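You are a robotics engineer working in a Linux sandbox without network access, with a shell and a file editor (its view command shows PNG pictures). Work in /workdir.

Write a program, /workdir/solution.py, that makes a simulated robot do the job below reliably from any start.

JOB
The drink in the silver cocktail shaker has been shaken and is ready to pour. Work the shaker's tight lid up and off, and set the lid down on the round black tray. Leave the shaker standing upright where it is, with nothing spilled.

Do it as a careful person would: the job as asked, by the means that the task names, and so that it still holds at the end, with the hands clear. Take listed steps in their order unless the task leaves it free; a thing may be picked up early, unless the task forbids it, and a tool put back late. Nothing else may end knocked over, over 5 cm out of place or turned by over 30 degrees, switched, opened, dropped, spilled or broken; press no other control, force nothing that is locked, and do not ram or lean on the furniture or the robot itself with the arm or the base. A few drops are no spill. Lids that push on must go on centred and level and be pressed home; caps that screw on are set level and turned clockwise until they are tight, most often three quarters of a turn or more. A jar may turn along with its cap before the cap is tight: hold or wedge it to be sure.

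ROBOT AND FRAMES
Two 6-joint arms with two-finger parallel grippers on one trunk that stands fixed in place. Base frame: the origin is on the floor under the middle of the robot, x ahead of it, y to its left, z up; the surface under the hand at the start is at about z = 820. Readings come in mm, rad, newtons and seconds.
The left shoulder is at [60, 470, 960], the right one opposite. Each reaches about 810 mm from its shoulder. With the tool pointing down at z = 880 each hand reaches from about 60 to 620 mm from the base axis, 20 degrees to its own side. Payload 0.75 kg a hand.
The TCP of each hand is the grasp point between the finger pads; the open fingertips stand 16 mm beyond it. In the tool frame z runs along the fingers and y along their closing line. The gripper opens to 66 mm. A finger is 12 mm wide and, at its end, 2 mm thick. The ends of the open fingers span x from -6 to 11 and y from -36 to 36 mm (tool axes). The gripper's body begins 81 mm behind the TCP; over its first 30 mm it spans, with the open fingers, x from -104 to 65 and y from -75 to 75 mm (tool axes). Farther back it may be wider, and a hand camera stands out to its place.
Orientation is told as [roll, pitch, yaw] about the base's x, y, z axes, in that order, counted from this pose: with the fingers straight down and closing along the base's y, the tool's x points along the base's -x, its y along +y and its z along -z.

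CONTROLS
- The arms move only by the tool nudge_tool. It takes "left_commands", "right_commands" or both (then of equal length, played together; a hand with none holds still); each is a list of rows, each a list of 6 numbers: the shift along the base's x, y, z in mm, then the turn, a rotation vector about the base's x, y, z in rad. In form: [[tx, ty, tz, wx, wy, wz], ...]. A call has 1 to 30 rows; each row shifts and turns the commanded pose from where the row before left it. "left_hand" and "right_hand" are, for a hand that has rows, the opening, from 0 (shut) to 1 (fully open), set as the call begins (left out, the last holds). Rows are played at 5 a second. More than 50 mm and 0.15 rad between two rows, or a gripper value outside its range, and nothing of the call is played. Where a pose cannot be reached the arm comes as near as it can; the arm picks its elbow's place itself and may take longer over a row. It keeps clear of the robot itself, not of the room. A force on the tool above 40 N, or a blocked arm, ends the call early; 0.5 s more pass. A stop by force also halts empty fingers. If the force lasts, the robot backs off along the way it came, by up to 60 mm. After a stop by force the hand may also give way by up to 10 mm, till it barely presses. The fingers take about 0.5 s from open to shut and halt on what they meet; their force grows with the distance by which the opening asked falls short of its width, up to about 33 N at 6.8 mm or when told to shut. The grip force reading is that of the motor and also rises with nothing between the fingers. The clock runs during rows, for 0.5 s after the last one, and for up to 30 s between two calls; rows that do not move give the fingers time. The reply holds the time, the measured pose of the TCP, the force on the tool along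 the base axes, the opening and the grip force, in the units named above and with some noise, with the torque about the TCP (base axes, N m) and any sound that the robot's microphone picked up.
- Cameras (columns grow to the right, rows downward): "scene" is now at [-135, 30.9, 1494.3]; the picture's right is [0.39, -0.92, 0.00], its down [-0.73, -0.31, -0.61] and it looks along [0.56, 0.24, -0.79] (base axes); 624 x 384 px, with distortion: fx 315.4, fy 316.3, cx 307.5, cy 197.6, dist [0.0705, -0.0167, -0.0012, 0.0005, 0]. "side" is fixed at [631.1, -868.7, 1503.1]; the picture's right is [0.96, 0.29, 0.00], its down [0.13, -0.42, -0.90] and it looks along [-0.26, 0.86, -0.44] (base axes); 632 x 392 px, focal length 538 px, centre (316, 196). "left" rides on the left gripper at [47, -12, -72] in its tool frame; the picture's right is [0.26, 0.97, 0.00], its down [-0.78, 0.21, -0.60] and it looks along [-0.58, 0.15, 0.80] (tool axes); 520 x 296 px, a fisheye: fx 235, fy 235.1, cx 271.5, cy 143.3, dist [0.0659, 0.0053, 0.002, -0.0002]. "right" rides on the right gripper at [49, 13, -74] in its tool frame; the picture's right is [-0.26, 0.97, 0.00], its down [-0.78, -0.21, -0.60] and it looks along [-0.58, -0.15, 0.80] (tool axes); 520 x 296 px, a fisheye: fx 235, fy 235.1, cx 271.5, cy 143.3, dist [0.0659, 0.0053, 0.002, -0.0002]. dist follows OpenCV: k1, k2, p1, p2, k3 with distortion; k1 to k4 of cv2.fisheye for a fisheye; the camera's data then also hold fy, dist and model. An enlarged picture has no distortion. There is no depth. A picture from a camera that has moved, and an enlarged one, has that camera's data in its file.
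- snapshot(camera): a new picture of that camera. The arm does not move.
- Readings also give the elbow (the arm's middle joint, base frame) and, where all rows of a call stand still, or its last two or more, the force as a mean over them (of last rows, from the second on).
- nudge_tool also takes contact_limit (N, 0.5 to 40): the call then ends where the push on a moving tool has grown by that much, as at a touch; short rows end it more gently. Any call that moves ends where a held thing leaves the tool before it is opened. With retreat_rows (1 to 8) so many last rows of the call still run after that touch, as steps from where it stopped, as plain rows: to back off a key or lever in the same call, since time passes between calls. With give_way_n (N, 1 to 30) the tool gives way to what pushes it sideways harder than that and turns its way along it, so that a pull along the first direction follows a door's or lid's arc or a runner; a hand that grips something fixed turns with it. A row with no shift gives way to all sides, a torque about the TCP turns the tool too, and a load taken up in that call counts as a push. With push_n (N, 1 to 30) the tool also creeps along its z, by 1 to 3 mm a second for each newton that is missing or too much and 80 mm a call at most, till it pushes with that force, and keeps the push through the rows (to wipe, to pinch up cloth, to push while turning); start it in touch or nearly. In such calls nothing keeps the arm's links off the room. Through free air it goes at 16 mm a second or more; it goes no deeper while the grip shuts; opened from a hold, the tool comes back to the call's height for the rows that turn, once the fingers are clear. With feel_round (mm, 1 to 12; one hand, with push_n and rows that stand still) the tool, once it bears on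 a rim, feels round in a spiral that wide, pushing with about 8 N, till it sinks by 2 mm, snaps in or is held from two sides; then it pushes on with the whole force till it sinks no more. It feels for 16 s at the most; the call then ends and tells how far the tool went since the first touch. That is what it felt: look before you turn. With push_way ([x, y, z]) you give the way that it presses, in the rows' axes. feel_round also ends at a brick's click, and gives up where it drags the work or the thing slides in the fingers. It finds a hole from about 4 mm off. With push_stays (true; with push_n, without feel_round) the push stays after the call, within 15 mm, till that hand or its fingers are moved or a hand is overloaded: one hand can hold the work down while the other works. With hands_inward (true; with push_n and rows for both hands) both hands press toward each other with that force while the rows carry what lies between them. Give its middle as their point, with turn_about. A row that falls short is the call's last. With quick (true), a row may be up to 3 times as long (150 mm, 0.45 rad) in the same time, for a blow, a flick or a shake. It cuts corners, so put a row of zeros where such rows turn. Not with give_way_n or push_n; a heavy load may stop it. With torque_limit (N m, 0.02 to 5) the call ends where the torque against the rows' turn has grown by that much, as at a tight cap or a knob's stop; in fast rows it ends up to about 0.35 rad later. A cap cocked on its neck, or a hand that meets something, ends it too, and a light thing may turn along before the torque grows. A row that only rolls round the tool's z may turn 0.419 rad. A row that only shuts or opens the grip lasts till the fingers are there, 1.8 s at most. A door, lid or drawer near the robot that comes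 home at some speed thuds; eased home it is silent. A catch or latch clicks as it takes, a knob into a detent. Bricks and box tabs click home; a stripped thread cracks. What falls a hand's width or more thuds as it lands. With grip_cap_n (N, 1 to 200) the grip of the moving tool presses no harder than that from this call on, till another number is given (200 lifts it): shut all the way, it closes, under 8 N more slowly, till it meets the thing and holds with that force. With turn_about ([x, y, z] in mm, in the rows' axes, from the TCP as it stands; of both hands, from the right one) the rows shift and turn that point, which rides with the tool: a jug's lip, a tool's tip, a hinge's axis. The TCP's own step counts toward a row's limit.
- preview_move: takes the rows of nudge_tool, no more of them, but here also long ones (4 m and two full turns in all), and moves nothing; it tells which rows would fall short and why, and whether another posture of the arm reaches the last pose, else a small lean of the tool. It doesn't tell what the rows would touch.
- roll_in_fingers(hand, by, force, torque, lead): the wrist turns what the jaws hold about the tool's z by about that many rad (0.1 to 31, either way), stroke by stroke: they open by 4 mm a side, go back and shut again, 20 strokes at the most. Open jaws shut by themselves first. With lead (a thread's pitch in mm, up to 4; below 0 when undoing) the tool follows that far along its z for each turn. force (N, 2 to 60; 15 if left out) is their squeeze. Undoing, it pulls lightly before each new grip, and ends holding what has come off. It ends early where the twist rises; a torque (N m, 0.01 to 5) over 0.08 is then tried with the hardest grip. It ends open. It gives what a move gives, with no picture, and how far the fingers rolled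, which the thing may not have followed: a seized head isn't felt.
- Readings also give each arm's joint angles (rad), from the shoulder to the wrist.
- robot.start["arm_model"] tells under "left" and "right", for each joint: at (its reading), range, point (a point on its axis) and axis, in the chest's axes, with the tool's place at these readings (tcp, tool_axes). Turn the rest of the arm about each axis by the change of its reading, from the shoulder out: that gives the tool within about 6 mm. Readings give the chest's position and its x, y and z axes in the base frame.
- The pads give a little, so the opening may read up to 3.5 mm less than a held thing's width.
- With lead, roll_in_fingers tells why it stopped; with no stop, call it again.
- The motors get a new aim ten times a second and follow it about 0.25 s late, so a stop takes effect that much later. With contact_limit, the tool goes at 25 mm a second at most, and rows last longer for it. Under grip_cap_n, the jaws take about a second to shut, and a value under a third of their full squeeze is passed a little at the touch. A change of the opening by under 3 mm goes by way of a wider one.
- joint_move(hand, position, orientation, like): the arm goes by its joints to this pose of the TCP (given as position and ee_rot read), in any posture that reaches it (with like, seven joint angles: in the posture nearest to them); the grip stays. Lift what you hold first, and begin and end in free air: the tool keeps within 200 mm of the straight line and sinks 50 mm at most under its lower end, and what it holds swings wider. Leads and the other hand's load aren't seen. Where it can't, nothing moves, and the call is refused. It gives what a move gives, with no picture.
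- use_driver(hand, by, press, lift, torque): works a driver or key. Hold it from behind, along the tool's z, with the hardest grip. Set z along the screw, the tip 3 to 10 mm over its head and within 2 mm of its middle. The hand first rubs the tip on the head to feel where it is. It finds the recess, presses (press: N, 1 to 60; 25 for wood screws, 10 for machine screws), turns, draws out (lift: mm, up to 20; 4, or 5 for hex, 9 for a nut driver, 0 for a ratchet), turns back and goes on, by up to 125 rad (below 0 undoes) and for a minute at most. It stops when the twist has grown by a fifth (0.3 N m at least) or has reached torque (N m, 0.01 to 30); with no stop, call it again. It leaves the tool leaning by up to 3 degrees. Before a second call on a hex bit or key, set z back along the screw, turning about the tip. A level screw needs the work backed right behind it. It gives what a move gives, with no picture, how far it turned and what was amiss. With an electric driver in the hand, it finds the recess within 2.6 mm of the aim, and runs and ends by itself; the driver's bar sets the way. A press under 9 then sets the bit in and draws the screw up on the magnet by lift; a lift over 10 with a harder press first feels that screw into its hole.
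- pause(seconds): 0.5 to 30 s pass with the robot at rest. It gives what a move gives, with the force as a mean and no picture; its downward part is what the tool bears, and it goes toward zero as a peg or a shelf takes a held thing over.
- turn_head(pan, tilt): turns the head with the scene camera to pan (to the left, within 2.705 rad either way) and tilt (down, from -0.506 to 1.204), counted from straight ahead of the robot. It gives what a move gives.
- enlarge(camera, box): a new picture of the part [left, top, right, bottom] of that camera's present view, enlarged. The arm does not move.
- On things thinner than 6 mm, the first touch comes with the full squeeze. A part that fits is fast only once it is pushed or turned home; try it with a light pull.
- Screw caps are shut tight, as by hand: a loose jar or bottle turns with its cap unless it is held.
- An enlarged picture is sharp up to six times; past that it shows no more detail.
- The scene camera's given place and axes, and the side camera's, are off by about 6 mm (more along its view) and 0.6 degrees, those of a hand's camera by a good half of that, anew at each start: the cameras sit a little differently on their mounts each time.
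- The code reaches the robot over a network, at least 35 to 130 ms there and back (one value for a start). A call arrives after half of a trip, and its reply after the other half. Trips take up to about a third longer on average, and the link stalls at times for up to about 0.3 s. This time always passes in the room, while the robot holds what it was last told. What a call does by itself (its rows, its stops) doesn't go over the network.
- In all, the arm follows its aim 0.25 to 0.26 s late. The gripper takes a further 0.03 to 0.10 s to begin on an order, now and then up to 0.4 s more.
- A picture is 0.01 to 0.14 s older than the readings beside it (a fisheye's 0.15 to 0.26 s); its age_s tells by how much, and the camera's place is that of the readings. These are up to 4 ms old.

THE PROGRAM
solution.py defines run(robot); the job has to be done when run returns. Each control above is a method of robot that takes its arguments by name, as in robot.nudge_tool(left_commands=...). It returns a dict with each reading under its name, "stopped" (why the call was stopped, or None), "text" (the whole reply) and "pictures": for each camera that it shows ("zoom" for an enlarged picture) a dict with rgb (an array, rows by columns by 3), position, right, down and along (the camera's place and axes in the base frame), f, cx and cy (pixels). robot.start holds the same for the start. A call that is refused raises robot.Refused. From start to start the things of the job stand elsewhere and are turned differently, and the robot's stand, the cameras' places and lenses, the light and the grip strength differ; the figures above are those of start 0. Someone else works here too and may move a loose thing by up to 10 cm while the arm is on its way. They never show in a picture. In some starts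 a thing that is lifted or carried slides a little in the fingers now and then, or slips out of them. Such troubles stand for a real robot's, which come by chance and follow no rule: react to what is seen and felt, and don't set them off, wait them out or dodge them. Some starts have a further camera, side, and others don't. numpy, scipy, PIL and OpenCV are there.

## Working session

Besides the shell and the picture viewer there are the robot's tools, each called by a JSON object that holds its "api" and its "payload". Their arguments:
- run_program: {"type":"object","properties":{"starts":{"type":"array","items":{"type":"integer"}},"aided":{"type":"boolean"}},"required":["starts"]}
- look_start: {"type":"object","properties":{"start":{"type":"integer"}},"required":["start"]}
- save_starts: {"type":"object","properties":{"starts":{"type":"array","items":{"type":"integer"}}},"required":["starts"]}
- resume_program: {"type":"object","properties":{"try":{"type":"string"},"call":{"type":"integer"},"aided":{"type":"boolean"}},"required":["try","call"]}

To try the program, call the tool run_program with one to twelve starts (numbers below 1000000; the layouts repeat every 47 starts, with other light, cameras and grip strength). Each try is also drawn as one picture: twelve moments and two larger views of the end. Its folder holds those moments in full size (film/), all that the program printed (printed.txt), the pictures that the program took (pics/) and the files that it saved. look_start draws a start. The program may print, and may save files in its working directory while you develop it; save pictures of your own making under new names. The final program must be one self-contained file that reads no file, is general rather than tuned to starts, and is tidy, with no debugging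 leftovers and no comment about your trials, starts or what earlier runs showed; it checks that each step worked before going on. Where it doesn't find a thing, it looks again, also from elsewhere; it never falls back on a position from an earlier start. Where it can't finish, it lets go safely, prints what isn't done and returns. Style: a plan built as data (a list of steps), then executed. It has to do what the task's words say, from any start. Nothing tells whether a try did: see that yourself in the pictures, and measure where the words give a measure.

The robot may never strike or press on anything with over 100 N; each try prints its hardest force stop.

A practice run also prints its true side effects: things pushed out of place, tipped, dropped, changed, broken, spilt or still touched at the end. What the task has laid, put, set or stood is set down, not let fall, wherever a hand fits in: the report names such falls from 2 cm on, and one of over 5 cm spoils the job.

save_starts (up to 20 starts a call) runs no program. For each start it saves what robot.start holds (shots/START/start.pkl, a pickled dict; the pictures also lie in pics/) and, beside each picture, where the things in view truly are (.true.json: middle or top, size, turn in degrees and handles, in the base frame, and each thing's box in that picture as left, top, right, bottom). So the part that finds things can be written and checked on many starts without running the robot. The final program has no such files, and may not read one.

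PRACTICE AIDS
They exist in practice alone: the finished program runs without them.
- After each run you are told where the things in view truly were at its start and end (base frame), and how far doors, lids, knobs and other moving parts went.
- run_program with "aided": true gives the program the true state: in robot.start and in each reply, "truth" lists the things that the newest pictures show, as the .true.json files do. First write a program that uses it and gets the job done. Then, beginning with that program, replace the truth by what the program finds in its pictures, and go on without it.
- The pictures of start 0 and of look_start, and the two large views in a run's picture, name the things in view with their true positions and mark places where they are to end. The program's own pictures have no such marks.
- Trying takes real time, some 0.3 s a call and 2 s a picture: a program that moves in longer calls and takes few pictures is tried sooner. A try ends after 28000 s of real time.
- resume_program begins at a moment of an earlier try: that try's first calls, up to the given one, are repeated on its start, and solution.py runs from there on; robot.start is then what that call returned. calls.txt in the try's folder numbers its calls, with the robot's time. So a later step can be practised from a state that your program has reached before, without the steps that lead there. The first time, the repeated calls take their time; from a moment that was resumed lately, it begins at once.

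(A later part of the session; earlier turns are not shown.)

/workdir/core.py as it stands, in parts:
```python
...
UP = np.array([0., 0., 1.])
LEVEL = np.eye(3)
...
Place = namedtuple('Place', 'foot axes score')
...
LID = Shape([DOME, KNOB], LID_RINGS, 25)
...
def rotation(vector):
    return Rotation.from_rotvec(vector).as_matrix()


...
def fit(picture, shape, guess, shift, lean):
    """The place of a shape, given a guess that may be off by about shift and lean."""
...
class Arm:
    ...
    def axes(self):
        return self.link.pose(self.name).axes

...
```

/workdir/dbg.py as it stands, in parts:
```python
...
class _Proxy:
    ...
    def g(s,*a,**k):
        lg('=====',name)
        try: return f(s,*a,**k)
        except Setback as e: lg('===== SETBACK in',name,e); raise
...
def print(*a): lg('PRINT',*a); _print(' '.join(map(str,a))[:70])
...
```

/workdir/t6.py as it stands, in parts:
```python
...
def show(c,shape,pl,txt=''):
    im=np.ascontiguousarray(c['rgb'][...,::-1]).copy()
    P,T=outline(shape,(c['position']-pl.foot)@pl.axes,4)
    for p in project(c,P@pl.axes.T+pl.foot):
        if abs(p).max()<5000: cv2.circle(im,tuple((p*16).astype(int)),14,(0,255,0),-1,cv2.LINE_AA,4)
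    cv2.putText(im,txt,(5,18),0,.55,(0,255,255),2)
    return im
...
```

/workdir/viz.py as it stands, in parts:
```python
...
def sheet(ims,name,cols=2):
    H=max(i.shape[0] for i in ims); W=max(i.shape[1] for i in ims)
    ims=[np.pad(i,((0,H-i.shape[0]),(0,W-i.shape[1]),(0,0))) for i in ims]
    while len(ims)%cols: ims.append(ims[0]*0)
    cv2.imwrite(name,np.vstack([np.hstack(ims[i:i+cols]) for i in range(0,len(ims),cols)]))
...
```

```bash
cd /workdir && ls runs | tail -20; cat summ.py; for d in runs/018_*; do echo "#### $d"; grep -nE '=====|>> (fit|grip|search)|PRINT|REFUSED|STOP' $d/log.txt | sed -n '/practice drop/,$p' | head -60 | cut -c1-220; done
```

```text
014_start1
014_start2
014_start3
014_start5
014_start6
014_start9
015_start9
016_start9
017_start12
017_start13
017_start20
017_start23
017_start27
017_start28
017_start8
017_start9
018_start10
018_start14
018_start23
018_start7
import sys,pickle,glob,re,numpy as np
np.set_printoptions(precision=1,suppress=True,linewidth=200)
for d in sorted(sum([glob.glob(a) for a in sys.argv[1:]],[]),key=lambda d:(d.split('_')[0],int(d.split('start')[-1]))):
    L=pickle.load(open(d+'/log.pkl','rb')); txt=open(d+'/log.txt').read()
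    sec={}; cur=None; n=0
    for l in txt.split('\n'):
        if l.startswith('===== ') and 'SETBACK' not in l: cur=l[6:]; sec.setdefault(cur,n)
        m=re.match(r'\[(\d+)\]',l)
        if m: n=int(m.group(1))
    def T(name,upto):
        o=None
        for _,_,r in L['log'][:upto]:
            for t in r.get('truth',[]) or []:
                if t['name']==name: o=t
        return o
    o=d.split('/')[-1]
    s0=T('cocktail shaker',sec.get('hold_shaker',3))
    if s0:
        S=np.array(s0['centre'][:2]); u=S-[60,-470]; u/=np.linalg.norm(u); F=np.c_[u,[-u[1],u[0]]]
        o+=f" S{S.astype(int)}"
        for k in ('grip_lid','work_lid_off',None):
            if k is None or k in sec:
                t=T('cocktail shaker',sec.get(k,9999)); o+=f" {(np.array(t['centre'][:2])-S)@F}t{t['tilt']}"
        o+=f" dyaw{(t['yaw']-s0['yaw']+180)%360-180:.0f}"
        t=T('shaker lid',9999); y=T('round tray',9999); o+=f" lid-tray{np.array(t['centre'])-y['centre']}t{t['tilt']}"
    o+=f" pop{[i+1-sec.get('work_lid_off',0) for i,(_,_,r) in enumerate(L['log']) if 'pop' in r.get('heard','')]}"
    o+=f" heard{[(i+1,r['heard']) for i,(_,_,r) in enumerate(L['log']) if r.get('heard','pop')!='pop']}"
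    o+='\n    fits '+' '.join(f"{f['place'][2]*100:.0f}" for f in L['fits'])
    for l in txt.split('\n'):
        if 'SETBACK' in l or 'Error' in l or l.startswith('    #'): o+='\n    '+l[:150]
    print(o)
#### runs/018_start10
157:===== SETBACK in carry_lid practice drop at 41
158:PRINT Could not carry the lid to the tray: practice drop at 41
159:===== stand_back
176:===== take_stock
180:>> search 20 [  0.   0. 100.] [([505, 300], 0.43), ([460, 295], 0.14), ([485, 55], 0.12)]
182:>> search 80 [  0.   0. 100.] [([455, 0], 0.11), ([210, 100], 0.1), ([280, -220], 0.1)]
183:>> search 80 [  0.   0. 100.] [([440, 0], 0.24), ([295, 90], 0.16), ([225, 735], 0.11)]
185:>> fit 0.238 [438.4  -0.7 902.1] d [-1.6 -0.7  2.1] tilt [-0.1  0. ]
187:>> fit 0.124 [ 439.7  -15.8 1009.8] d [  1.  -15.    6.8] tilt [-6.4 -0.4]
188:===== release_shaker
207:===== stand_back
208:===== take_stock
215:>> search 20 [  0.   0. 100.] [([500, 300], 0.43), ([465, 270], 0.1), ([480, -50], 0.1)]
217:>> search 80 [  0.   0. 100.] [([450, 0], 0.14), ([540, -15], 0.1), ([210, 100], 0.1)]
218:>> search 80 [  0.   0. 100.] [([440, 0], 0.32), ([295, 90], 0.16), ([525, -10], 0.12)]
220:>> fit 0.288 [437.3  -0.7 902.9] d [-2.7 -0.7  2.9] tilt [ 0.1 -0. ]
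222:>> fit 0.104 [ 445.1  -12.6 1008.8] d [  8.  -12.    4.9] tilt [-12.8  -4. ]
224:>> search 25 [  0.   0. 100.] [([425, 120], 0.27), ([450, 600], 0.19), ([620, -15], 0.18)]
226:>> fit 0.24 [424.7 118.8 849.3] d [-0.3 -1.2  4.3] tilt [-13.2   0.7]
227:===== face_lid
228:>> grip 27.5 1 0 cost 0.1 lid [430.4 118.6 824.9] [-23.   1.  97.]
234:===== grip_lid
241:>> fit 0.141 [405.1 125.9 858. ] d [-19.6   7.1   8.7] tilt [-11.8   0. ]
246:>> fit 0.109 [405.2 125.9 861.9] d [ 0.  -0.1  3.9] tilt [-13.2   1. ]
247:>> fit 0.103 [392.7 136.9 875.5] d [-12.4  10.9  17.5] tilt [-16.8  -5.1]
248:===== SETBACK in grip_lid the left hand does not see what it is to grip
249:PRINT Could not grip the lid: the left hand does not see what it is to grip
250:===== stand_back
263:===== take_stock
270:>> search 20 [  0.   0. 100.] [([500, 300], 0.42), ([460, 275], 0.1), ([480, -50], 0.09)]
272:>> search 80 [  0.   0. 100.] [([450, 0], 0.14), ([540, -15], 0.1), ([210, 100], 0.09)]
273:>> search 80 [  0.   0. 100.] [([440, 0], 0.31), ([295, 90], 0.17), ([525, -10], 0.12)]
275:>> fit 0.287 [437.5  -0.7 902.6] d [-2.5 -0.7  2.6] tilt [0.3 0. ]
277:>> fit 0.102 [ 445.   -14.3 1009.4] d [  7.9 -13.5   5.7] tilt [-13.   -5.3]
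279:>> search 25 [  0.   0. 100.] [([425, 120], 0.26), ([450, 600], 0.2), ([490, 660], 0.18)]
281:>> fit 0.242 [424.6 118.8 849.4] d [-0.4 -1.2  4.4] tilt [-13.2   0.5]
282:===== face_lid
283:>> grip 27.5 1 0 cost 0.1 lid [430.4 118.6 825. ] [-23.   1.  97.]
289:===== grip_lid
296:>> fit 0.144 [404.9 126.1 858.2] d [-19.7   7.3   8.8] tilt [-11.9  -0.5]
301:>> fit 0.119 [405.6 124.6 861.3] d [ 0.6 -1.6  3.2] tilt [-15.    0.2]
302:>> fit 0.111 [422.2  86.4 854. ] d [ 17.3 -39.7  -4.1] tilt [-19.4  -1.8]
303:===== SETBACK in grip_lid the left hand does not see what it is to grip
304:PRINT Could not grip the lid: the left hand does not see what it is to grip
305:===== stand_back
318:===== take_stock
325:>> search 20 [  0.   0. 100.] [([500, 300], 0.43), ([460, 275], 0.1), ([480, -50], 0.1)]
327:>> search 80 [  0.   0. 100.] [([455, 0], 0.13), ([540, -15], 0.1), ([210, 100], 0.09)]
328:>> search 80 [  0.   0. 100.] [([440, 0], 0.3), ([295, 90], 0.17), ([525, -10], 0.13)]
330:>> fit 0.289 [437.6  -0.7 902.7] d [-2.4 -0.7  2.7] tilt [ 0.2 -0. ]
332:>> fit 0.101 [ 443.4  -14.1 1010.6] d [  6.  -13.4   6.9] tilt [-12.8  -5.5]
334:>> search 25 [  0.   0. 100.] [([425, 115], 0.27), ([450, 600], 0.19), ([620, -15], 0.19)]
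336:>> fit 0.244 [424.1 118.5 849.9] d [-0.9  3.5  4.9] tilt [-13.7  -0.2]
337:===== face_lid
338:>> grip 27.5 1 0 cost 0.13 lid [430.1 118.5 825.6] [-24.  -0.  97.]
344:===== grip_lid
351:>> fit 0.128 [401.4 130.5 861.2] d [-22.7  12.   11.3] tilt [-13.4   1.1]
352:>> fit 0.238 [469.5 103.4 917.2] d [ 45.5 -15.   67.4] tilt [-1.7 -1.6]
359:>> fit 0.179 [489.2 103.5 911. ] d [19.6  0.  -6.2] tilt [ 0.2 -1.9]
364:>> fit 0.171 [493.3 101.9 904.2] d [ 4.1 -1.5 -6.8] tilt [-0.  -1.9]
#### runs/018_start14
160:===== SETBACK in carry_lid practice drop at 29
161:PRINT Could not carry the lid to the tray: practice drop at 29
162:===== stand_back
179:===== take_stock
183:>> search 20 [  0.   0. 100.] [([560, 360], 0.48), ([515, 360], 0.12), ([460, -395], 0.1)]
185:>> search 80 [  0.   0. 100.] [([395, 70], 0.14), ([205, 135], 0.1), ([415, 635], 0.1)]
186:>> search 80 [  0.   0. 100.] [([385, 65], 0.3), ([205, 135], 0.13), ([345, 540], 0.13)]
188:>> fit 0.302 [384.8  65.9 901. ] d [-0.2  0.9  1. ] tilt [-0.1  0.1]
190:>> fit 0.164 [ 390.7   68.3 1008.8] d [5.8 2.5 6.8] tilt [-5.3  9.8]
191:===== release_shaker
210:===== stand_back
211:===== take_stock
218:>> search 20 [  0.   0. 100.] [([560, 360], 0.49), ([515, 360], 0.12), ([460, -395], 0.1)]
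220:>> search 80 [  0.   0. 100.] [([395, 70], 0.15), ([440, 80], 0.13), ([415, 635], 0.1)]
221:>> search 80 [  0.   0. 100.] [([385, 65], 0.34), ([205, 135], 0.13), ([340, 535], 0.12)]
223:>> fit 0.373 [384.   65.7 901.4] d [-1.   0.7  1.4] tilt [0.2 0.2]
225:>> fit 0.149 [ 391.4   68.5 1008.3] d [7.7 3.1 5.8] tilt [-5.5  9.9]
227:>> search 25 [  0.   0. 100.] [([480, 715], 0.2), ([540, 85], 0.17), ([435, 640], 0.17)]
229:>> fit 0.144 [482.3 714.6 843.9] d [ 2.3 -0.4 -1.1] tilt [ 3.2 -1.6]
231:>> fit 0.165 [541.1  85.4 841.6] d [ 1.1  0.4 -3.4] tilt [  2.9 -12.1]
232:>> search 25 [   0.   -0. -100.] [([495, 80], 0.25), ([395, 595], 0.21), ([430, 655], 0.2)]
233:>> search 25 [  0. -82. -57.] [([525, 485], 0.22), ([480, 485], 0.16), ([570, 485], 0.16)]
234:>> search 25 [ 41. -71. -57.] [([535, 220], 0.17), ([615, -450], 0.17), ([610, 105], 0.17)]
235:>> search 25 [ 71. -41. -57.] [([490, 70], 0.22), ([535, 225], 0.2), ([600, 25], 0.2)]
236:>> search 25 [ 82.  -0. -57.] [([490, 70], 0.28), ([410, 625], 0.23), ([595, 25], 0.2)]
237:>> search 25 [ 71.  41. -57.] [([490, 80], 0.26), ([410, 625], 0.22), ([620, 85], 0.2)]
238:>> search 25 [ 41.  71. -57.] [([415, 635], 0.23), ([440, 420], 0.21), ([680, 620], 0.18)]
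239:>> search 25 [  0.  82. -57.] [([440, 420], 0.22), ([415, 635], 0.2), ([400, -435], 0.15)]
240:>> search 25 [-41.  71. -57.] [([635, 225], 0.15), ([430, 420], 0.14), ([405, 635], 0.14)]
241:>> search 25 [-71.  41. -57.] [([645, 270], 0.16), ([490, 270], 0.16), ([530, 350], 0.13)]
242:>> search 25 [-82.   0. -57.] [([295, -165], 0.3), ([295, 50], 0.29), ([295, -265], 0.29)]
243:>> search 25 [-71. -41. -57.] [([450, 685], 0.17), ([380, 735], 0.15), ([635, -150], 0.13)]
244:>> search 25 [-41. -71. -57.] [([435, 215], 0.21), ([475, 190], 0.18), ([450, 675], 0.18)]
246:>> fit 0.271 [ 269.4 -179.   854.7] d [ -5.1 -14.    1.9] tilt [-47.8  -0.1]
247:===== face_lid
248:===== SETBACK in face_lid the lid lies where the hand cannot take it
249:PRINT Could not go to the lid: the lid lies where the hand cannot take it
250:===== stand_back
251:===== take_stock
253:>> search 20 [  0.   0. 100.] [([560, 360], 0.48), ([515, 360], 0.12), ([745, -450], 0.1)]
255:>> search 80 [  0.   0. 100.] [([395, 70], 0.14), ([440, 80], 0.13), ([205, 135], 0.1)]
256:>> search 80 [  0.   0. 100.] [([385, 65], 0.34), ([205, 135], 0.13), ([345, 540], 0.12)]
258:>> fit 0.369 [384.   65.8 901.4] d [-1.   0.8  1.4] tilt [0.2 0. ]
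260:>> fit 0.147 [ 391.7   68.5 1008. ] d [7.9 2.7 5.6] tilt [-5.5  9.8]
262:>> search 25 [  0.   0. 100.] [([480, 715], 0.19), ([435, 640], 0.18), ([540, 85], 0.17)]
264:>> fit 0.144 [482.4 714.8 843.7] d [ 2.4 -0.2 -1.3] tilt [ 3.3 -1.5]
266:>> fit 0.122 [428.3 643.7 849.4] d [-6.7  3.7  4.4] tilt [-12.9   8.9]
267:>> search 25 [   0.   -0. -100.] [([495, 80], 0.24), ([395, 595], 0.21), ([425, 650], 0.19)]
268:>> search 25 [  0. -82. -57.] [([530, 485], 0.23), ([485, 485], 0.16), ([540, 685], 0.16)]
269:>> search 25 [ 41. -71. -57.] [([615, -450], 0.17), ([610, 105], 0.16), ([600, 25], 0.16)]
270:>> search 25 [ 71. -41. -57.] [([490, 70], 0.21), ([530, 225], 0.2), ([600, 25], 0.2)]
271:>> search 25 [ 82.  -0. -57.] [([490, 70], 0.28), ([410, 625], 0.24), ([595, 25], 0.2)]
272:>> search 25 [ 71.  41. -57.] [([490, 80], 0.27), ([410, 625], 0.23), ([620, 85], 0.2)]
273:>> search 25 [ 41.  71. -57.] [([415, 635], 0.23), ([460, 425], 0.21), ([680, 620], 0.17)]
274:>> search 25 [  0.  82. -57.] [([440, 420], 0.22), ([410, 620], 0.2), ([335, 705], 0.14)]
275:>> search 25 [-41.  71. -57.] [([635, 225], 0.15), ([405, 635], 0.14), ([430, 420], 0.13)]
276:>> search 25 [-71.  41. -57.] [([490, 265], 0.17), ([645, 270], 0.16), ([530, 350], 0.15)]
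277:>> search 25 [-82.   0. -57.] [([295, -175], 0.29), ([295, -255], 0.29), ([295, 75], 0.28)]
278:>> search 25 [-71. -41. -57.] [([450, 685], 0.17), ([380, 735], 0.15), ([635, -150], 0.13)]
279:>> search 25 [-41. -71. -57.] [([435, 215], 0.21), ([450, 675], 0.18), ([475, 190], 0.17)]
#### runs/018_start23
160:===== SETBACK in carry_lid practice drop at 39
161:PRINT Could not carry the lid to the tray: practice drop at 39
162:===== stand_back
175:===== take_stock
179:>> search 20 [  0.   0. 100.] [([590, 330], 0.49), ([545, 330], 0.15), ([535, -440], 0.14)]
181:>> search 80 [  0.   0. 100.] [([240, 700], 0.11), ([590, -80], 0.11), ([210, 650], 0.11)]
182:>> search 80 [  0.   0. 100.] [([580, -80], 0.25), ([405, 535], 0.15), ([200, 635], 0.14)]
184:>> fit 0.288 [573.6 -76.1 904.5] d [-6.4  3.9  4.5] tilt [-0.4 -0.3]
186:>> fit 0.138 [ 582.   -78.9 1008.9] d [ 7.8 -3.2  3.4] tilt [-1.3  3.9]
187:===== release_shaker
206:===== stand_back
207:===== take_stock
214:>> search 20 [  0.   0. 100.] [([590, 330], 0.5), ([545, 325], 0.15), ([535, 650], 0.11)]
216:>> search 80 [  0.   0. 100.] [([590, -80], 0.15), ([445, 60], 0.11), ([410, 540], 0.11)]
217:>> search 80 [  0.   0. 100.] [([580, -75], 0.32), ([405, 535], 0.15), ([200, 635], 0.15)]
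219:>> fit 0.344 [567.9 -75.4 908. ] d [-12.1  -0.4   8. ] tilt [ 0.2 -0.3]
221:>> fit 0.125 [ 580.8  -76.8 1010.2] d [13.1 -1.8  1.2] tilt [-2.5 -3.9]
223:>> search 25 [  0.   0. 100.] [([605, 60], 0.29), ([795, -105], 0.25), ([560, 705], 0.2)]
225:>> fit 0.191 [594.2  59.3 851.5] d [-10.8  -0.7   6.5] tilt [-19.5  -0.8]
227:>> fit 0.167 [ 790.7 -113.7  841.3] d [-4.3 -8.7 -3.7] tilt [9.5 8.3]
228:>> search 25 [   0.   -0. -100.] [([730, -95], 0.35), ([555, 55], 0.33), ([500, 650], 0.25)]
229:>> search 25 [  0. -82. -57.] [([580, 485], 0.16), ([560, 595], 0.16), ([275, -430], 0.16)]
230:>> search 25 [ 41. -71. -57.] [([570, 60], 0.29), ([270, 120], 0.19), ([650, -215], 0.17)]
231:>> search 25 [ 71. -41. -57.] [([570, 60], 0.56), ([270, 115], 0.23), ([650, -215], 0.2)]
232:>> search 25 [ 82.  -0. -57.] [([570, 60], 0.55), ([475, 615], 0.24), ([715, -95], 0.2)]
233:>> search 25 [ 71.  41. -57.] [([570, 55], 0.56), ([480, 615], 0.25), ([685, -10], 0.21)]
234:>> search 25 [ 41.  71. -57.] [([570, 55], 0.37), ([475, 400], 0.23), ([485, 635], 0.21)]
235:>> search 25 [  0.  82. -57.] [([475, 400], 0.21), ([490, 635], 0.18), ([570, 55], 0.18)]
236:>> search 25 [-41.  71. -57.] [([665, 195], 0.16), ([500, 610], 0.13), ([545, -30], 0.13)]
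237:>> search 25 [-71.  41. -57.] [([765, -115], 0.17), ([415, 375], 0.17), ([685, 215], 0.13)]
238:>> search 25 [-82.   0. -57.] [([350, -440], 0.3), ([285, -450], 0.29), ([325, 55], 0.28)]
239:>> search 25 [-71. -41. -57.] [([770, -90], 0.16), ([480, 610], 0.16), ([525, 670], 0.16)]
240:>> search 25 [-41. -71. -57.] [([470, 180], 0.18), ([510, 225], 0.17), ([520, 675], 0.15)]
242:>> fit 0.277 [591.9  68.  847.5] d [ 4.1  2.8 -5.3] tilt [40.1 20.2]
243:===== face_lid
244:>> grip 45.0 -1 -1 cost 1.15 lid [574.4  59.2 863. ] [ 70.  35. -62.]
250:===== grip_lid
257:>> fit 0.11 [586.6  78.2 847.3] d [-5.3 10.2 -0.2] tilt [37.5 19.1]
258:>> fit 0.107 [587.3  80.6 849.2] d [-4.6 12.6  1.8] tilt [35.6 16.5]
259:===== SETBACK in grip_lid the left hand does not see what it is to grip
260:PRINT Could not grip the lid: the left hand does not see what it is to grip
261:===== stand_back
280:===== take_stock
285:>> search 20 [  0.   0. 100.] [([590, 330], 0.48), ([545, 330], 0.14), ([535, -445], 0.11)]
287:>> search 80 [  0.   0. 100.] [([590, -80], 0.16), ([410, 540], 0.11), ([210, 650], 0.11)]
288:>> search 80 [  0.   0. 100.] [([580, -75], 0.32), ([405, 535], 0.16), ([200, 635], 0.15)]
290:>> fit 0.345 [567.9 -75.4 907.8] d [-12.1  -0.4   7.8] tilt [ 0.2 -0.3]
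292:>> fit 0.132 [ 581.1  -76.3 1010.1] d [13.5 -1.3  1.3] tilt [-3.2 -5.9]
294:>> search 25 [  0.   0. 100.] [([605, 60], 0.29), ([795, -105], 0.25), ([560, 705], 0.2)]
296:>> fit 0.141 [599.7  58.5 847.1] d [-5.3 -1.5  2.1] tilt [-11.9  -6.6]
298:>> fit 0.167 [ 790.3 -113.6  841.7] d [-4.7 -8.6 -3.3] tilt [9.4 8.3]
299:>> search 25 [   0.   -0. -100.] [([730, -95], 0.35), ([560, 55], 0.33), ([500, 650], 0.24)]
300:>> search 25 [  0. -82. -57.] [([590, 465], 0.17), ([275, -430], 0.16), ([550, -365], 0.15)]
301:>> search 25 [ 41. -71. -57.] [([570, 60], 0.3), ([270, 120], 0.19), ([560, -75], 0.17)]
302:>> search 25 [ 71. -41. -57.] [([570, 60], 0.56), ([270, 115], 0.22), ([650, -215], 0.2)]
303:>> search 25 [ 82.  -0. -57.] [([570, 60], 0.55), ([475, 615], 0.25), ([715, -95], 0.2)]
304:>> search 25 [ 71.  41. -57.] [([570, 55], 0.56), ([480, 615], 0.25), ([270, 30], 0.19)]
305:>> search 25 [ 41.  71. -57.] [([570, 55], 0.37), ([475, 400], 0.24), ([480, 610], 0.22)]
306:>> search 25 [  0.  82. -57.] [([475, 400], 0.22), ([475, 610], 0.18), ([570, 55], 0.17)]
307:>> search 25 [-41.  71. -57.] [([660, 190], 0.16), ([545, -30], 0.14), ([500, 610], 0.13)]
#### runs/018_start7
142:===== SETBACK in carry_lid practice drop at 56
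143:PRINT Could not carry the lid to the tray: practice drop at 56
144:===== stand_back
157:===== take_stock
161:>> search 20 [  0.   0. 100.] [([585, 300], 0.43), ([555, 265], 0.15), ([525, -175], 0.12)]
163:>> search 80 [  0.   0. 100.] [([460, -65], 0.12), ([380, -10], 0.12), ([465, 585], 0.1)]
164:>> search 80 [  0.   0. 100.] [([455, -65], 0.22), ([380, -10], 0.12), ([465, 585], 0.12)]
166:>> fit 0.272 [455.6 -63.4 897.3] d [ 0.6  1.6 -2.7] tilt [-0.1  0.5]
168:>> fit 0.137 [468.3 -64.1 996.9] d [12.5  0.1 -1.4] tilt [-2.3 -3.9]
169:===== release_shaker
189:===== stand_back
190:===== take_stock
197:>> search 20 [  0.   0. 100.] [([585, 300], 0.43), ([555, 265], 0.15), ([525, -175], 0.11)]
199:>> search 80 [  0.   0. 100.] [([465, -65], 0.17), ([465, 585], 0.1), ([245, 730], 0.09)]
200:>> search 80 [  0.   0. 100.] [([450, -60], 0.29), ([465, 585], 0.12), ([230, 695], 0.11)]
202:>> fit 0.306 [453.9 -63.4 898.9] d [ 3.9 -3.4 -1.1] tilt [-0.1  0.6]
204:>> fit 0.15 [469.1 -64.2 996.3] d [15.1  0.1 -3.5] tilt [-4.  -3.4]
206:>> search 25 [  0.   0. 100.] [([625, -85], 0.2), ([475, 595], 0.16), ([595, 135], 0.16)]
208:>> fit 0.181 [625.3 -81.3 844.8] d [ 0.3  3.7 -0.2] tilt [  3.  -11.1]
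210:>> fit 0.122 [480.8 595.3 845.6] d [5.8 0.3 0.6] tilt [-11.9  10.7]
211:>> search 25 [   0.   -0. -100.] [([575, -80], 0.27), ([435, -60], 0.22), ([440, 545], 0.19)]
212:>> search 25 [  0. -82. -57.] [([380, 455], 0.26), ([640, 520], 0.17), ([610, 460], 0.17)]
213:>> search 25 [ 41. -71. -57.] [([535, 120], 0.21), ([440, -60], 0.17), ([660, -15], 0.15)]
214:>> search 25 [ 71. -41. -57.] [([535, 120], 0.24), ([230, 65], 0.19), ([455, 575], 0.17)]
215:>> search 25 [ 82.  -0. -57.] [([455, 575], 0.27), ([570, -75], 0.22), ([725, 575], 0.21)]
216:>> search 25 [ 71.  41. -57.] [([455, 575], 0.26), ([585, 745], 0.2), ([345, 340], 0.19)]
217:>> search 25 [ 41.  71. -57.] [([460, 580], 0.23), ([470, 365], 0.2), ([725, 575], 0.18)]
218:>> search 25 [  0.  82. -57.] [([460, 575], 0.23), ([730, 575], 0.15), ([370, -425], 0.15)]
219:>> search 25 [-41.  71. -57.] [([450, 580], 0.15), ([450, 385], 0.13), ([660, 170], 0.13)]
220:>> search 25 [-71.  41. -57.] [([500, 225], 0.17), ([610, -105], 0.15), ([525, 265], 0.14)]
221:>> search 25 [-82.   0. -57.] [([305, -245], 0.28), ([305, -150], 0.28), ([300, 140], 0.27)]
222:>> search 25 [-71. -41. -57.] [([425, 685], 0.15), ([550, 480], 0.13), ([595, -390], 0.13)]
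223:>> search 25 [-41. -71. -57.] [([460, 165], 0.21), ([600, 410], 0.14), ([540, 190], 0.12)]
225:>> fit 0.26 [ 283.6 -235.8  853.4] d [-0.9  9.2  0.6] tilt [-47.5  -0.6]
226:===== face_lid
227:===== SETBACK in face_lid the lid lies where the hand cannot take it
228:PRINT Could not go to the lid: the lid lies where the hand cannot take it
229:===== stand_back
230:===== take_stock
232:>> search 20 [  0.   0. 100.] [([585, 300], 0.43), ([555, 265], 0.15), ([525, -175], 0.11)]
234:>> search 80 [  0.   0. 100.] [([465, -65], 0.18), ([465, 585], 0.1), ([215, 60], 0.09)]
235:>> search 80 [  0.   0. 100.] [([450, -60], 0.29), ([230, 695], 0.12), ([210, 310], 0.12)]
237:>> fit 0.306 [454.1 -63.4 898.7] d [ 4.1 -3.4 -1.3] tilt [-0.1  0.5]
239:>> fit 0.153 [469.8 -64.3 995.6] d [15.5 -0.2 -4.1] tilt [-3.7 -3.2]
241:>> search 25 [  0.   0. 100.] [([625, -85], 0.21), ([480, 595], 0.17), ([595, 135], 0.16)]
243:>> fit 0.183 [625.7 -81.5 844.3] d [ 0.7  3.5 -0.7] tilt [  2.9 -11.3]
245:>> fit 0.117 [482.1 596.4 844.3] d [ 2.1  1.4 -0.7] tilt [-11.7  10.4]
246:>> search 25 [   0.   -0. -100.] [([575, -80], 0.27), ([435, -60], 0.22), ([440, 545], 0.19)]
247:>> search 25 [  0. -82. -57.] [([385, 455], 0.24), ([635, 520], 0.18), ([610, 460], 0.18)]
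248:>> search 25 [ 41. -71. -57.] [([535, 120], 0.21), ([440, -60], 0.17), ([225, 65], 0.15)]
249:>> search 25 [ 71. -41. -57.] [([535, 120], 0.24), ([230, 65], 0.18), ([455, 575], 0.17)]
250:>> search 25 [ 82.  -0. -57.] [([455, 575], 0.27), ([570, -75], 0.23), ([725, 575], 0.22)]
251:>> search 25 [ 71.  41. -57.] [([455, 575], 0.26), ([345, 340], 0.19), ([585, 745], 0.19)]
252:>> search 25 [ 41.  71. -57.] [([460, 580], 0.23), ([725, 575], 0.19), ([465, 360], 0.18)]
253:>> search 25 [  0.  82. -57.] [([460, 575], 0.23), ([730, 575], 0.15), ([225, 665], 0.14)]
254:>> search 25 [-41.  71. -57.] [([450, 580], 0.15), ([660, 170], 0.12), ([235, 710], 0.12)]
255:>> search 25 [-71.  41. -57.] [([500, 225], 0.2), ([525, 265], 0.15), ([665, 210], 0.15)]
256:>> search 25 [-82.   0. -57.] [([305, -155], 0.3), ([305, -255], 0.29), ([305, -205], 0.28)]
257:>> search 25 [-71. -41. -57.] [([425, 685], 0.15), ([595, -390], 0.13), ([540, 510], 0.13)]
258:>> search 25 [-41. -71. -57.] [([460, 165], 0.22), ([540, 190], 0.15), ([605, 405], 0.13)]
```

```bash
cd /workdir && ls runs/018_start10 | head -80; for s in 10 14 23 7; do echo "## $s"; grep -E '^    T ' runs/018_start$s/log.txt | tail -1; done; ls runs/018_start10/pics | head -50; cat looks.py; cat t6.py | head -30
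```

```text
calls.txt
film
film.png
fit006_01.jpg
fit007_02.jpg
fit011_03.jpg
fit014_04.jpg
fit016_05.jpg
fit018_06.jpg
fit019_07.jpg
fit031_08.jpg
fit033_09.jpg
fit035_10.jpg
fit039_11.jpg
fit042_12.jpg
fit052_13.jpg
fit066_14.jpg
fit067_15.jpg
fit081_16.jpg
fit082_17.jpg
fit084_18.jpg
fit089_19.jpg
fit091_20.jpg
fit091_21.jpg
fit102_22.jpg
fit103_23.jpg
fit105_24.jpg
fit110_25.jpg
fit112_26.jpg
fit112_27.jpg
fit123_28.jpg
fit124_29.jpg
fit126_30.jpg
fit131_31.jpg
fit131_32.jpg
fit134_33.jpg
fit136_34.jpg
fit138_35.jpg
fit155_36.jpg
fit156_37.jpg
fit158_38.jpg
fit163_39.jpg
fit163_40.jpg
fit165_41.jpg
fit165_42.jpg
fit177_43.jpg
fit178_44.jpg
fit180_45.jpg
fit185_46.jpg
fit185_47.jpg
fit188_48.jpg
fit188_49.jpg
fit200_50.jpg
fit201_51.jpg
fit203_52.jpg
fit208_53.jpg
fit210_54.jpg
fit210_55.jpg
fit223_56.jpg
fit224_57.jpg
fit226_58.jpg
fit231_59.jpg
fit231_60.jpg
log.pkl
log.txt
pics
printed.txt
solution.py
## 10
    T shaker[442.0, -4.0, 903.0] y103.0 t0 er lid[422.0, 114.0, 849.0] y-147.0 t122
## 14
    T shaker[394.0, 64.0, 903.0] y1.0 t0
## 23
    T shaker[568.0, -79.0, 903.0] y124.0 t0 er lid[586.0, 52.0, 849.0] y-159.0 t121
## 7
    T shaker[449.0, -61.0, 903.0] y-101.0 t0 er lid[557.0, 121.0, 865.0] y-68.0 t25
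000_left.json
000_left.png
000_right.json
000_right.png
000_scene.json
000_scene.png
000_side.json
000_side.png
005_scene.json
005_scene.png
006_scene.json
006_scene.png
007_zoom.json
007_zoom.png
008_zoom.json
008_zoom.png
013_zoom.json
013_zoom.png
017_zoom.json
017_zoom.png
019_zoom.json
019_zoom.png
022_zoom.json
022_zoom.png
023_zoom.json
023_zoom.png
038_zoom.json
038_zoom.png
040_zoom.json
040_zoom.png
043_zoom.json
043_zoom.png
047_zoom.json
047_zoom.png
051_zoom.json
051_zoom.png
063_zoom.json
063_zoom.png
078_scene.json
078_scene.png
079_scene.json
079_scene.png
080_zoom.json
080_zoom.png
081_zoom.json
081_zoom.png
096_scene.json
096_scene.png
097_scene.json
097_scene.png
import sys,pickle,cv2,glob,numpy as np
from viz import sheet
hand=sys.argv[1]; ims=[]
for d in sys.argv[2:]:
    L=pickle.load(open(d+'/log.pkl','rb'))
    for l in L['looks']:
        if l['hand']!=hand: continue
        f=glob.glob(f"{d}/fit{l['n']:03d}_*.jpg")
        if f: im=cv2.imread(sorted(f)[-1])
        else: im=np.ascontiguousarray(l['pic']['rgb'][...,::-1]); cv2.putText(im,f"{l['n']} w{l['w']}",(5,18),0,.55,(0,255,255),2)
        cv2.putText(im,d.split('_')[-1],(5,40),0,.55,(0,255,255),2); ims.append(cv2.resize(im,(400,400),interpolation=cv2.INTER_AREA))
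sheet(ims,'pics/f.png',5)
import pickle,numpy as np,cv2
from core import *
from viz import sheet
np.set_printoptions(precision=1,suppress=True,linewidth=200)
def show(c,shape,pl,txt=''):
    im=np.ascontiguousarray(c['rgb'][...,::-1]).copy()
    P,T=outline(shape,(c['position']-pl.foot)@pl.axes,4)
    for p in project(c,P@pl.axes.T+pl.foot):
        if abs(p).max()<5000: cv2.circle(im,tuple((p*16).astype(int)),14,(0,255,0),-1,cv2.LINE_AA,4)
    cv2.putText(im,txt,(5,18),0,.55,(0,255,255),2)
    return im
if __name__=='__main__':
  ims=[]
  for d in ('014_start9','011_start9'):
    L=pickle.load(open(f'runs/{d}/log.pkl','rb'))
    first=None
    for l in L['looks']:
        if l['hand']!='left': continue
        f=[f for f in L['fits'] if f['n']==l['n']]
        if first is None: first=Place(*f[0]['place'])
        sh=SHAKER._replace(pivot=175)
        pl=fit(l['pic'],sh,first,20,.03)
        print(d,l['n'],l['p'],round(pl.score,3),pl.foot+pl.axes[:,2]*175,np.degrees(pl.axes[:2,2]),l['pic']['rgb'].shape)
        ims.append(show(l['pic'],sh,pl,f"{d} {l['n']} {pl.score:.2f}"))
  sheet(ims[:6],'pics/f.png',3)
```

```bash
cd /workdir && python - <<'E'
import cv2,glob
from viz import sheet
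ims=[]
for s in (10,14,23,7):
    fs=sorted(glob.glob(f'runs/018_start{s}/pics/*_scene.png'))
    ims.append(cv2.resize(cv2.imread(fs[6]),None,fx=1.5,fy=1.5,interpolation=cv2.INTER_CUBIC))
sheet(ims,'pics/f.png',2)
ims=[]
for f in ['10/fit084_18','10/fit089_19','10/fit091_20','10/fit131_32','10/fit134_33','10/fit136_34']:
    ims.append(cv2.resize(cv2.imread(f'runs/018_start{f}.jpg'),(450,450)))
for f in sorted(glob.glob('runs/018_start23/fit*'))[17:23]:
    ims.append(cv2.resize(cv2.imread(f),(450,450)))
sheet(ims,'pics/g.png',4)
E
```

```text
(no output)
```

View /workdir/pics/f.png

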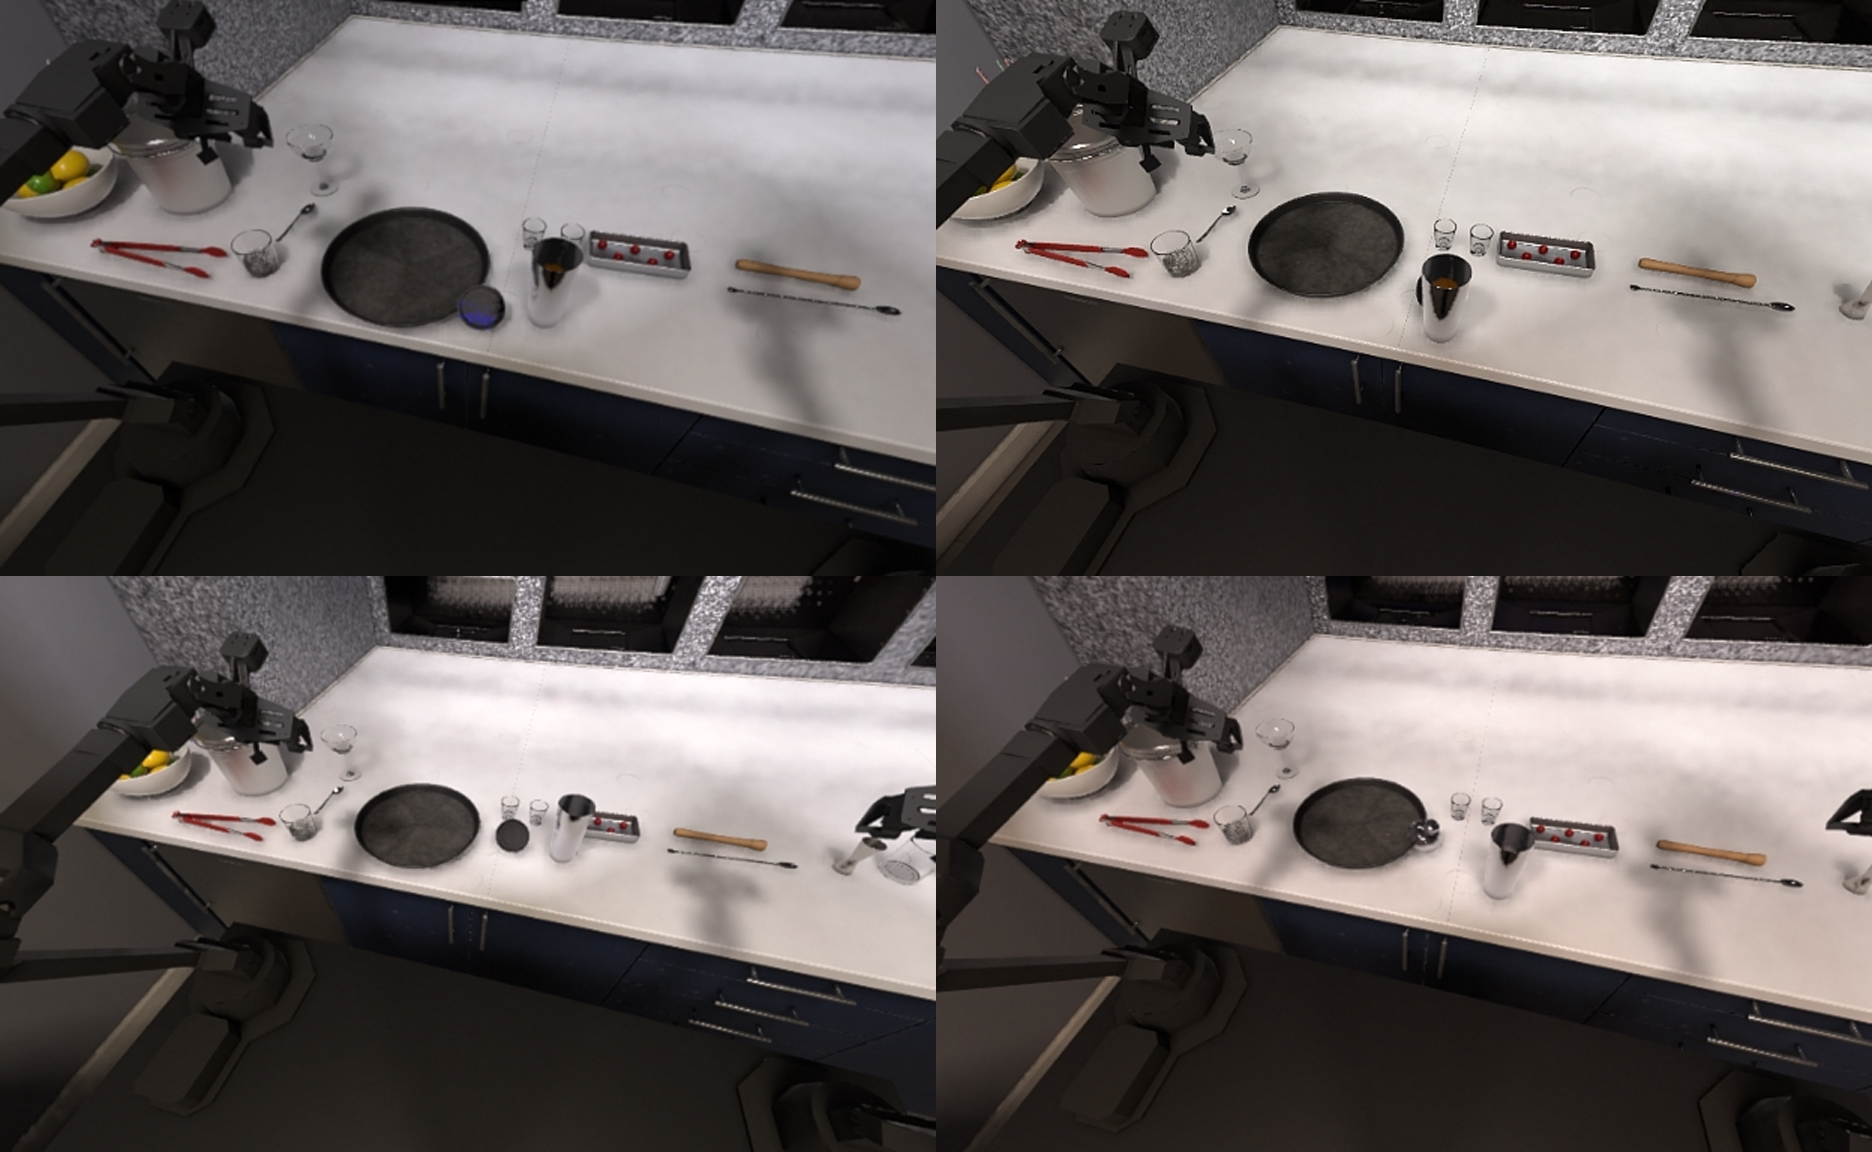

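View /workdir/pics/g.png

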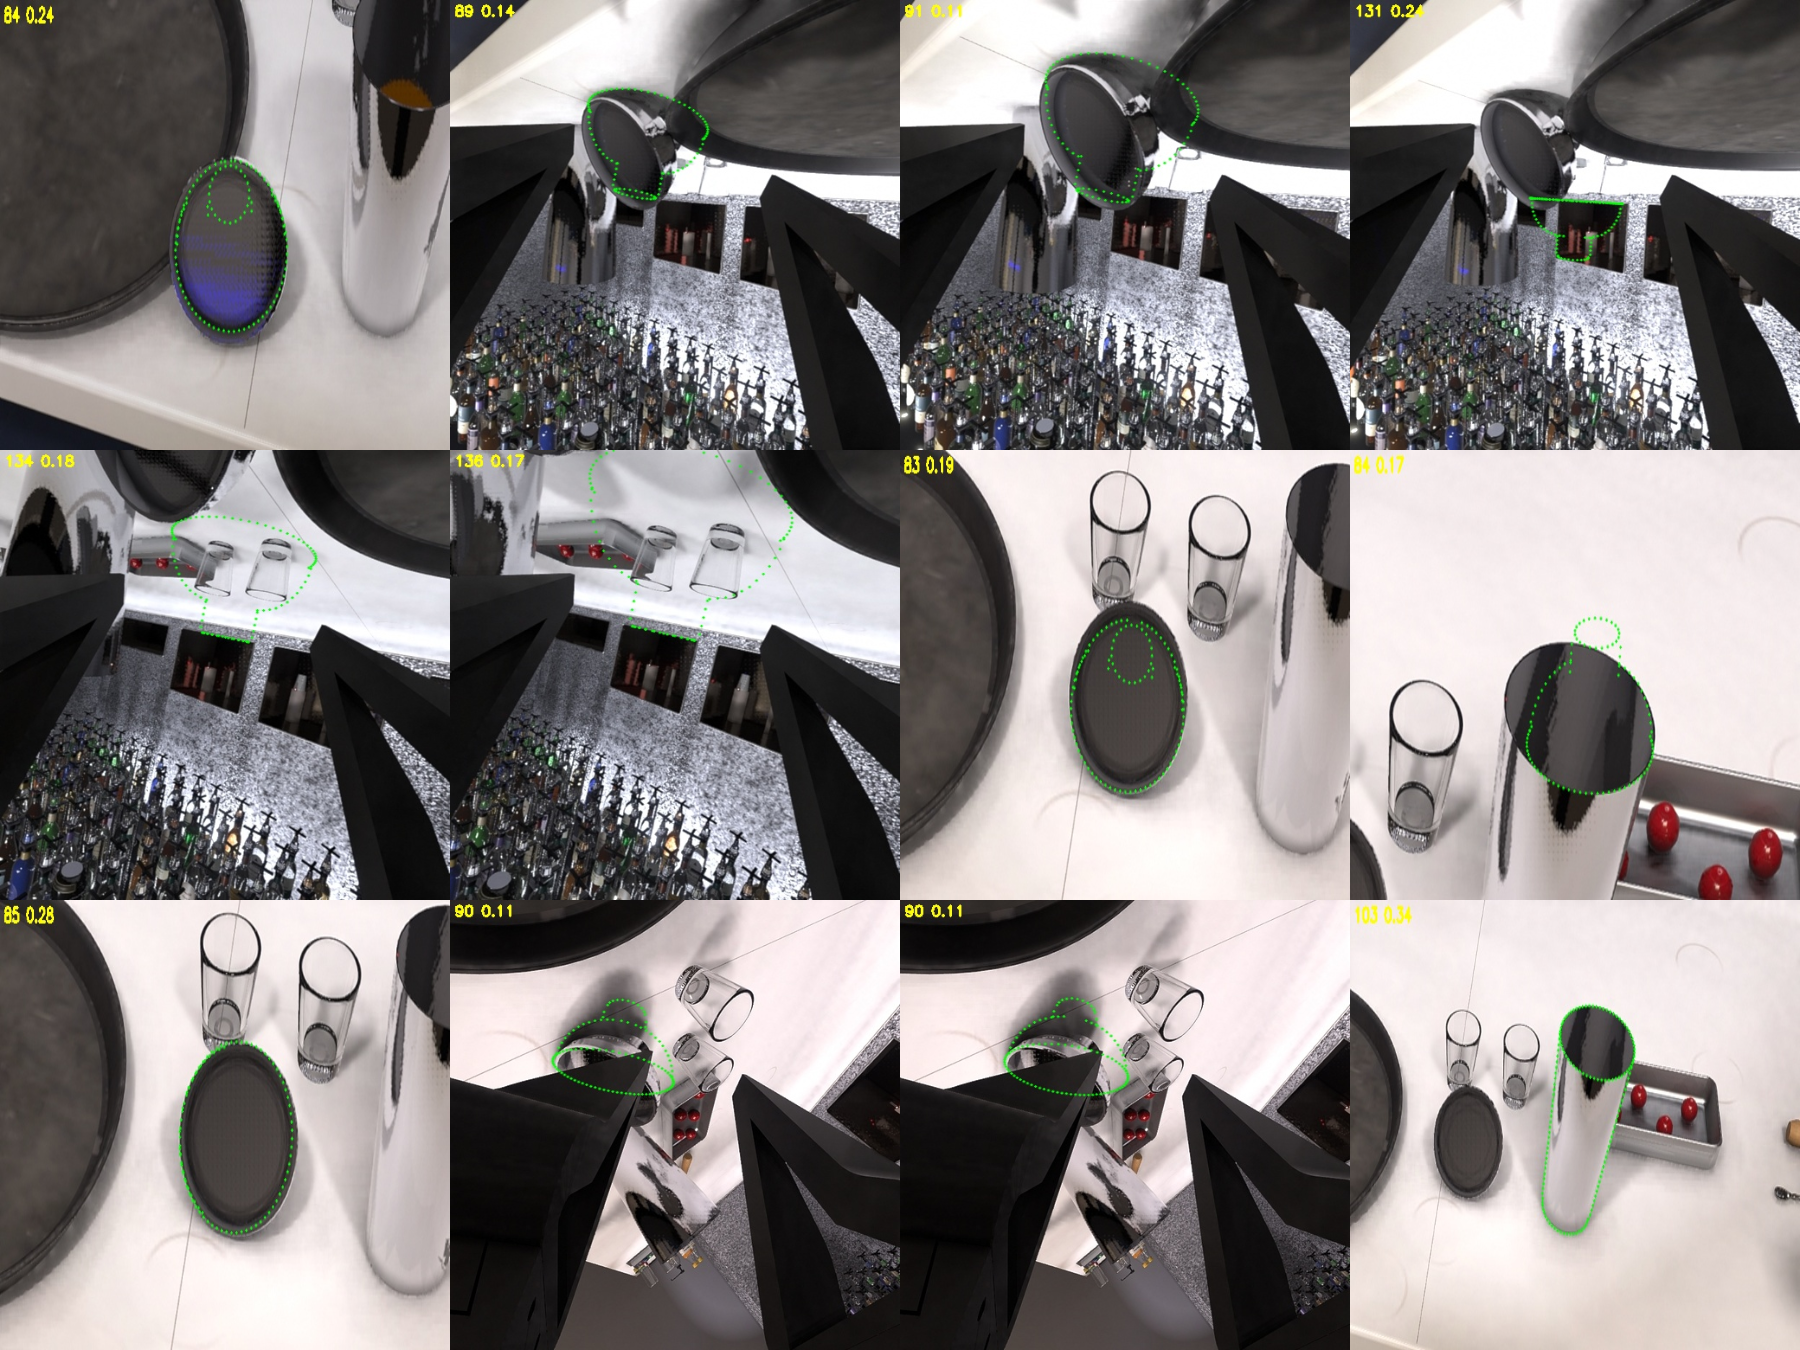

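```bash
cd /workdir && cat > t11.py <<'E'
import pickle,time,sys
from core import *
from t6 import show
from viz import sheet
np.set_printoptions(precision=1,suppress=True,linewidth=200)
ATT=[LEVEL,rotation([np.pi,0,0])]+[rotation(UP*h)@rotation([0,np.radians(122),0]) for h in np.radians(np.arange(0,360,30))]
ims=[]
for d,ns in [('018_start10',[84,89,91]),('018_start23',[85,90])]:
    L=pickle.load(open(f'runs/{d}/log.pkl','rb'))
    for n in ns:
        f=[f for f in L['fits'] if f['n']==n][0]
        c=np.array([422,114,849.]) if '10' in d else np.array([586,52,849.])
        hand='mask' in f['pic']
        t=time.time(); res=[]
        for A in ATT:
            pl=fit(f['pic'],LID,Place(c-A[:,2]*25,A,0),18 if hand else [10,10,4],.13)
            res.append(pl)
        res.sort(key=lambda p:-p.score)
        print(d,n,f['pic']['rgb'].shape,round(f['pic']['f']),round(time.time()-t,1))
        for p in res[:5]:
            a=p.axes[:,2]; print('   ',round(p.score,3),p.foot+a*25,'tilt',np.degrees(np.arccos(a[2])).round(),'head',np.degrees(np.arctan2(a[1],a[0])).round())
        for p in res[:2]: ims.append(cv2.resize(show(f['pic'],LID,p,f'{n} {p.score:.2f}'),(450,450)))
sheet(ims,'pics/f.png',4)
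E
python t11.py; python - <<'E'
import pickle
L=pickle.load(open('/workdir/runs/018_start10/log.pkl','rb'))
for _,_,r in L['log'][80:85]:
    for t in r.get('truth',[]):
        if 'lid' in t['name']: print(t)
E
```

```text
018_start10 84 (382, 624, 3) 1520 16.4
    0.291 [432.8 119.  838.6] tilt 112.0 head 7.0
    0.29 [430.3 117.5 841.7] tilt 111.0 head 5.0
    0.257 [421.5 110.  835.6] tilt 135.0 head -18.0
    0.243 [424.6 118.6 849.1] tilt 14.0 head -179.0
    0.241 [409.4 118.1 835.5] tilt 174.0 head 56.0
018_start10 89 (520, 520, 3) 322 13.5
    0.269 [416.8 109.5 852. ] tilt 121.0 head 6.0
    0.233 [432.9  96.8 846.6] tilt 120.0 head 10.0
    0.19 [409.1 128.3 850.9] tilt 111.0 head 74.0
    0.166 [416.1 122.8 846.7] tilt 114.0 head 70.0
    0.165 [443.7 148.4 870.7] tilt 178.0 head 35.0
018_start10 91 (520, 520, 3) 322 12.3
    0.275 [417.9 110.6 853.2] tilt 121.0 head 6.0
    0.266 [418.3 110.  853. ] tilt 121.0 head 5.0
    0.17 [440.7  75.4 835.2] tilt 122.0 head -5.0
    0.161 [410.5 134.4 847.4] tilt 111.0 head 75.0
    0.16 [410.5 134.4 847.4] tilt 111.0 head 75.0
018_start23 85 (382, 624, 3) 1696 13.6
    0.337 [586.1  56.2 857.6] tilt 121.0 head -6.0
    0.321 [595.3  51.4 849.5] tilt 121.0 head -17.0
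    0.28 [591.6  68.7 846.6] tilt 130.0 head 29.0
    0.266 [578.6  54.3 842.6] tilt 159.0 head -23.0
    0.262 [591.1  68.9 845.2] tilt 133.0 head 31.0
018_start23 90 (520, 520, 3) 322 14.6
    0.342 [575.8  40.6 842.4] tilt 131.0 head -42.0
    0.341 [582.5  51.6 845.4] tilt 122.0 head -5.0
    0.339 [582.4  52.  845.8] tilt 122.0 head -5.0
    0.293 [564.1  34.6 846.2] tilt 114.0 head -102.0
    0.272 [565.7  32.7 844.1] tilt 114.0 head -109.0
{'name': 'shaker lid', 'centre': [422.0, 114.0, 849.0], 'size': [90.0, 90.0, 57.0], 'yaw': -147.0, 'tilt': 122, 'foot_top_z': [787.0, 910.0]}
```

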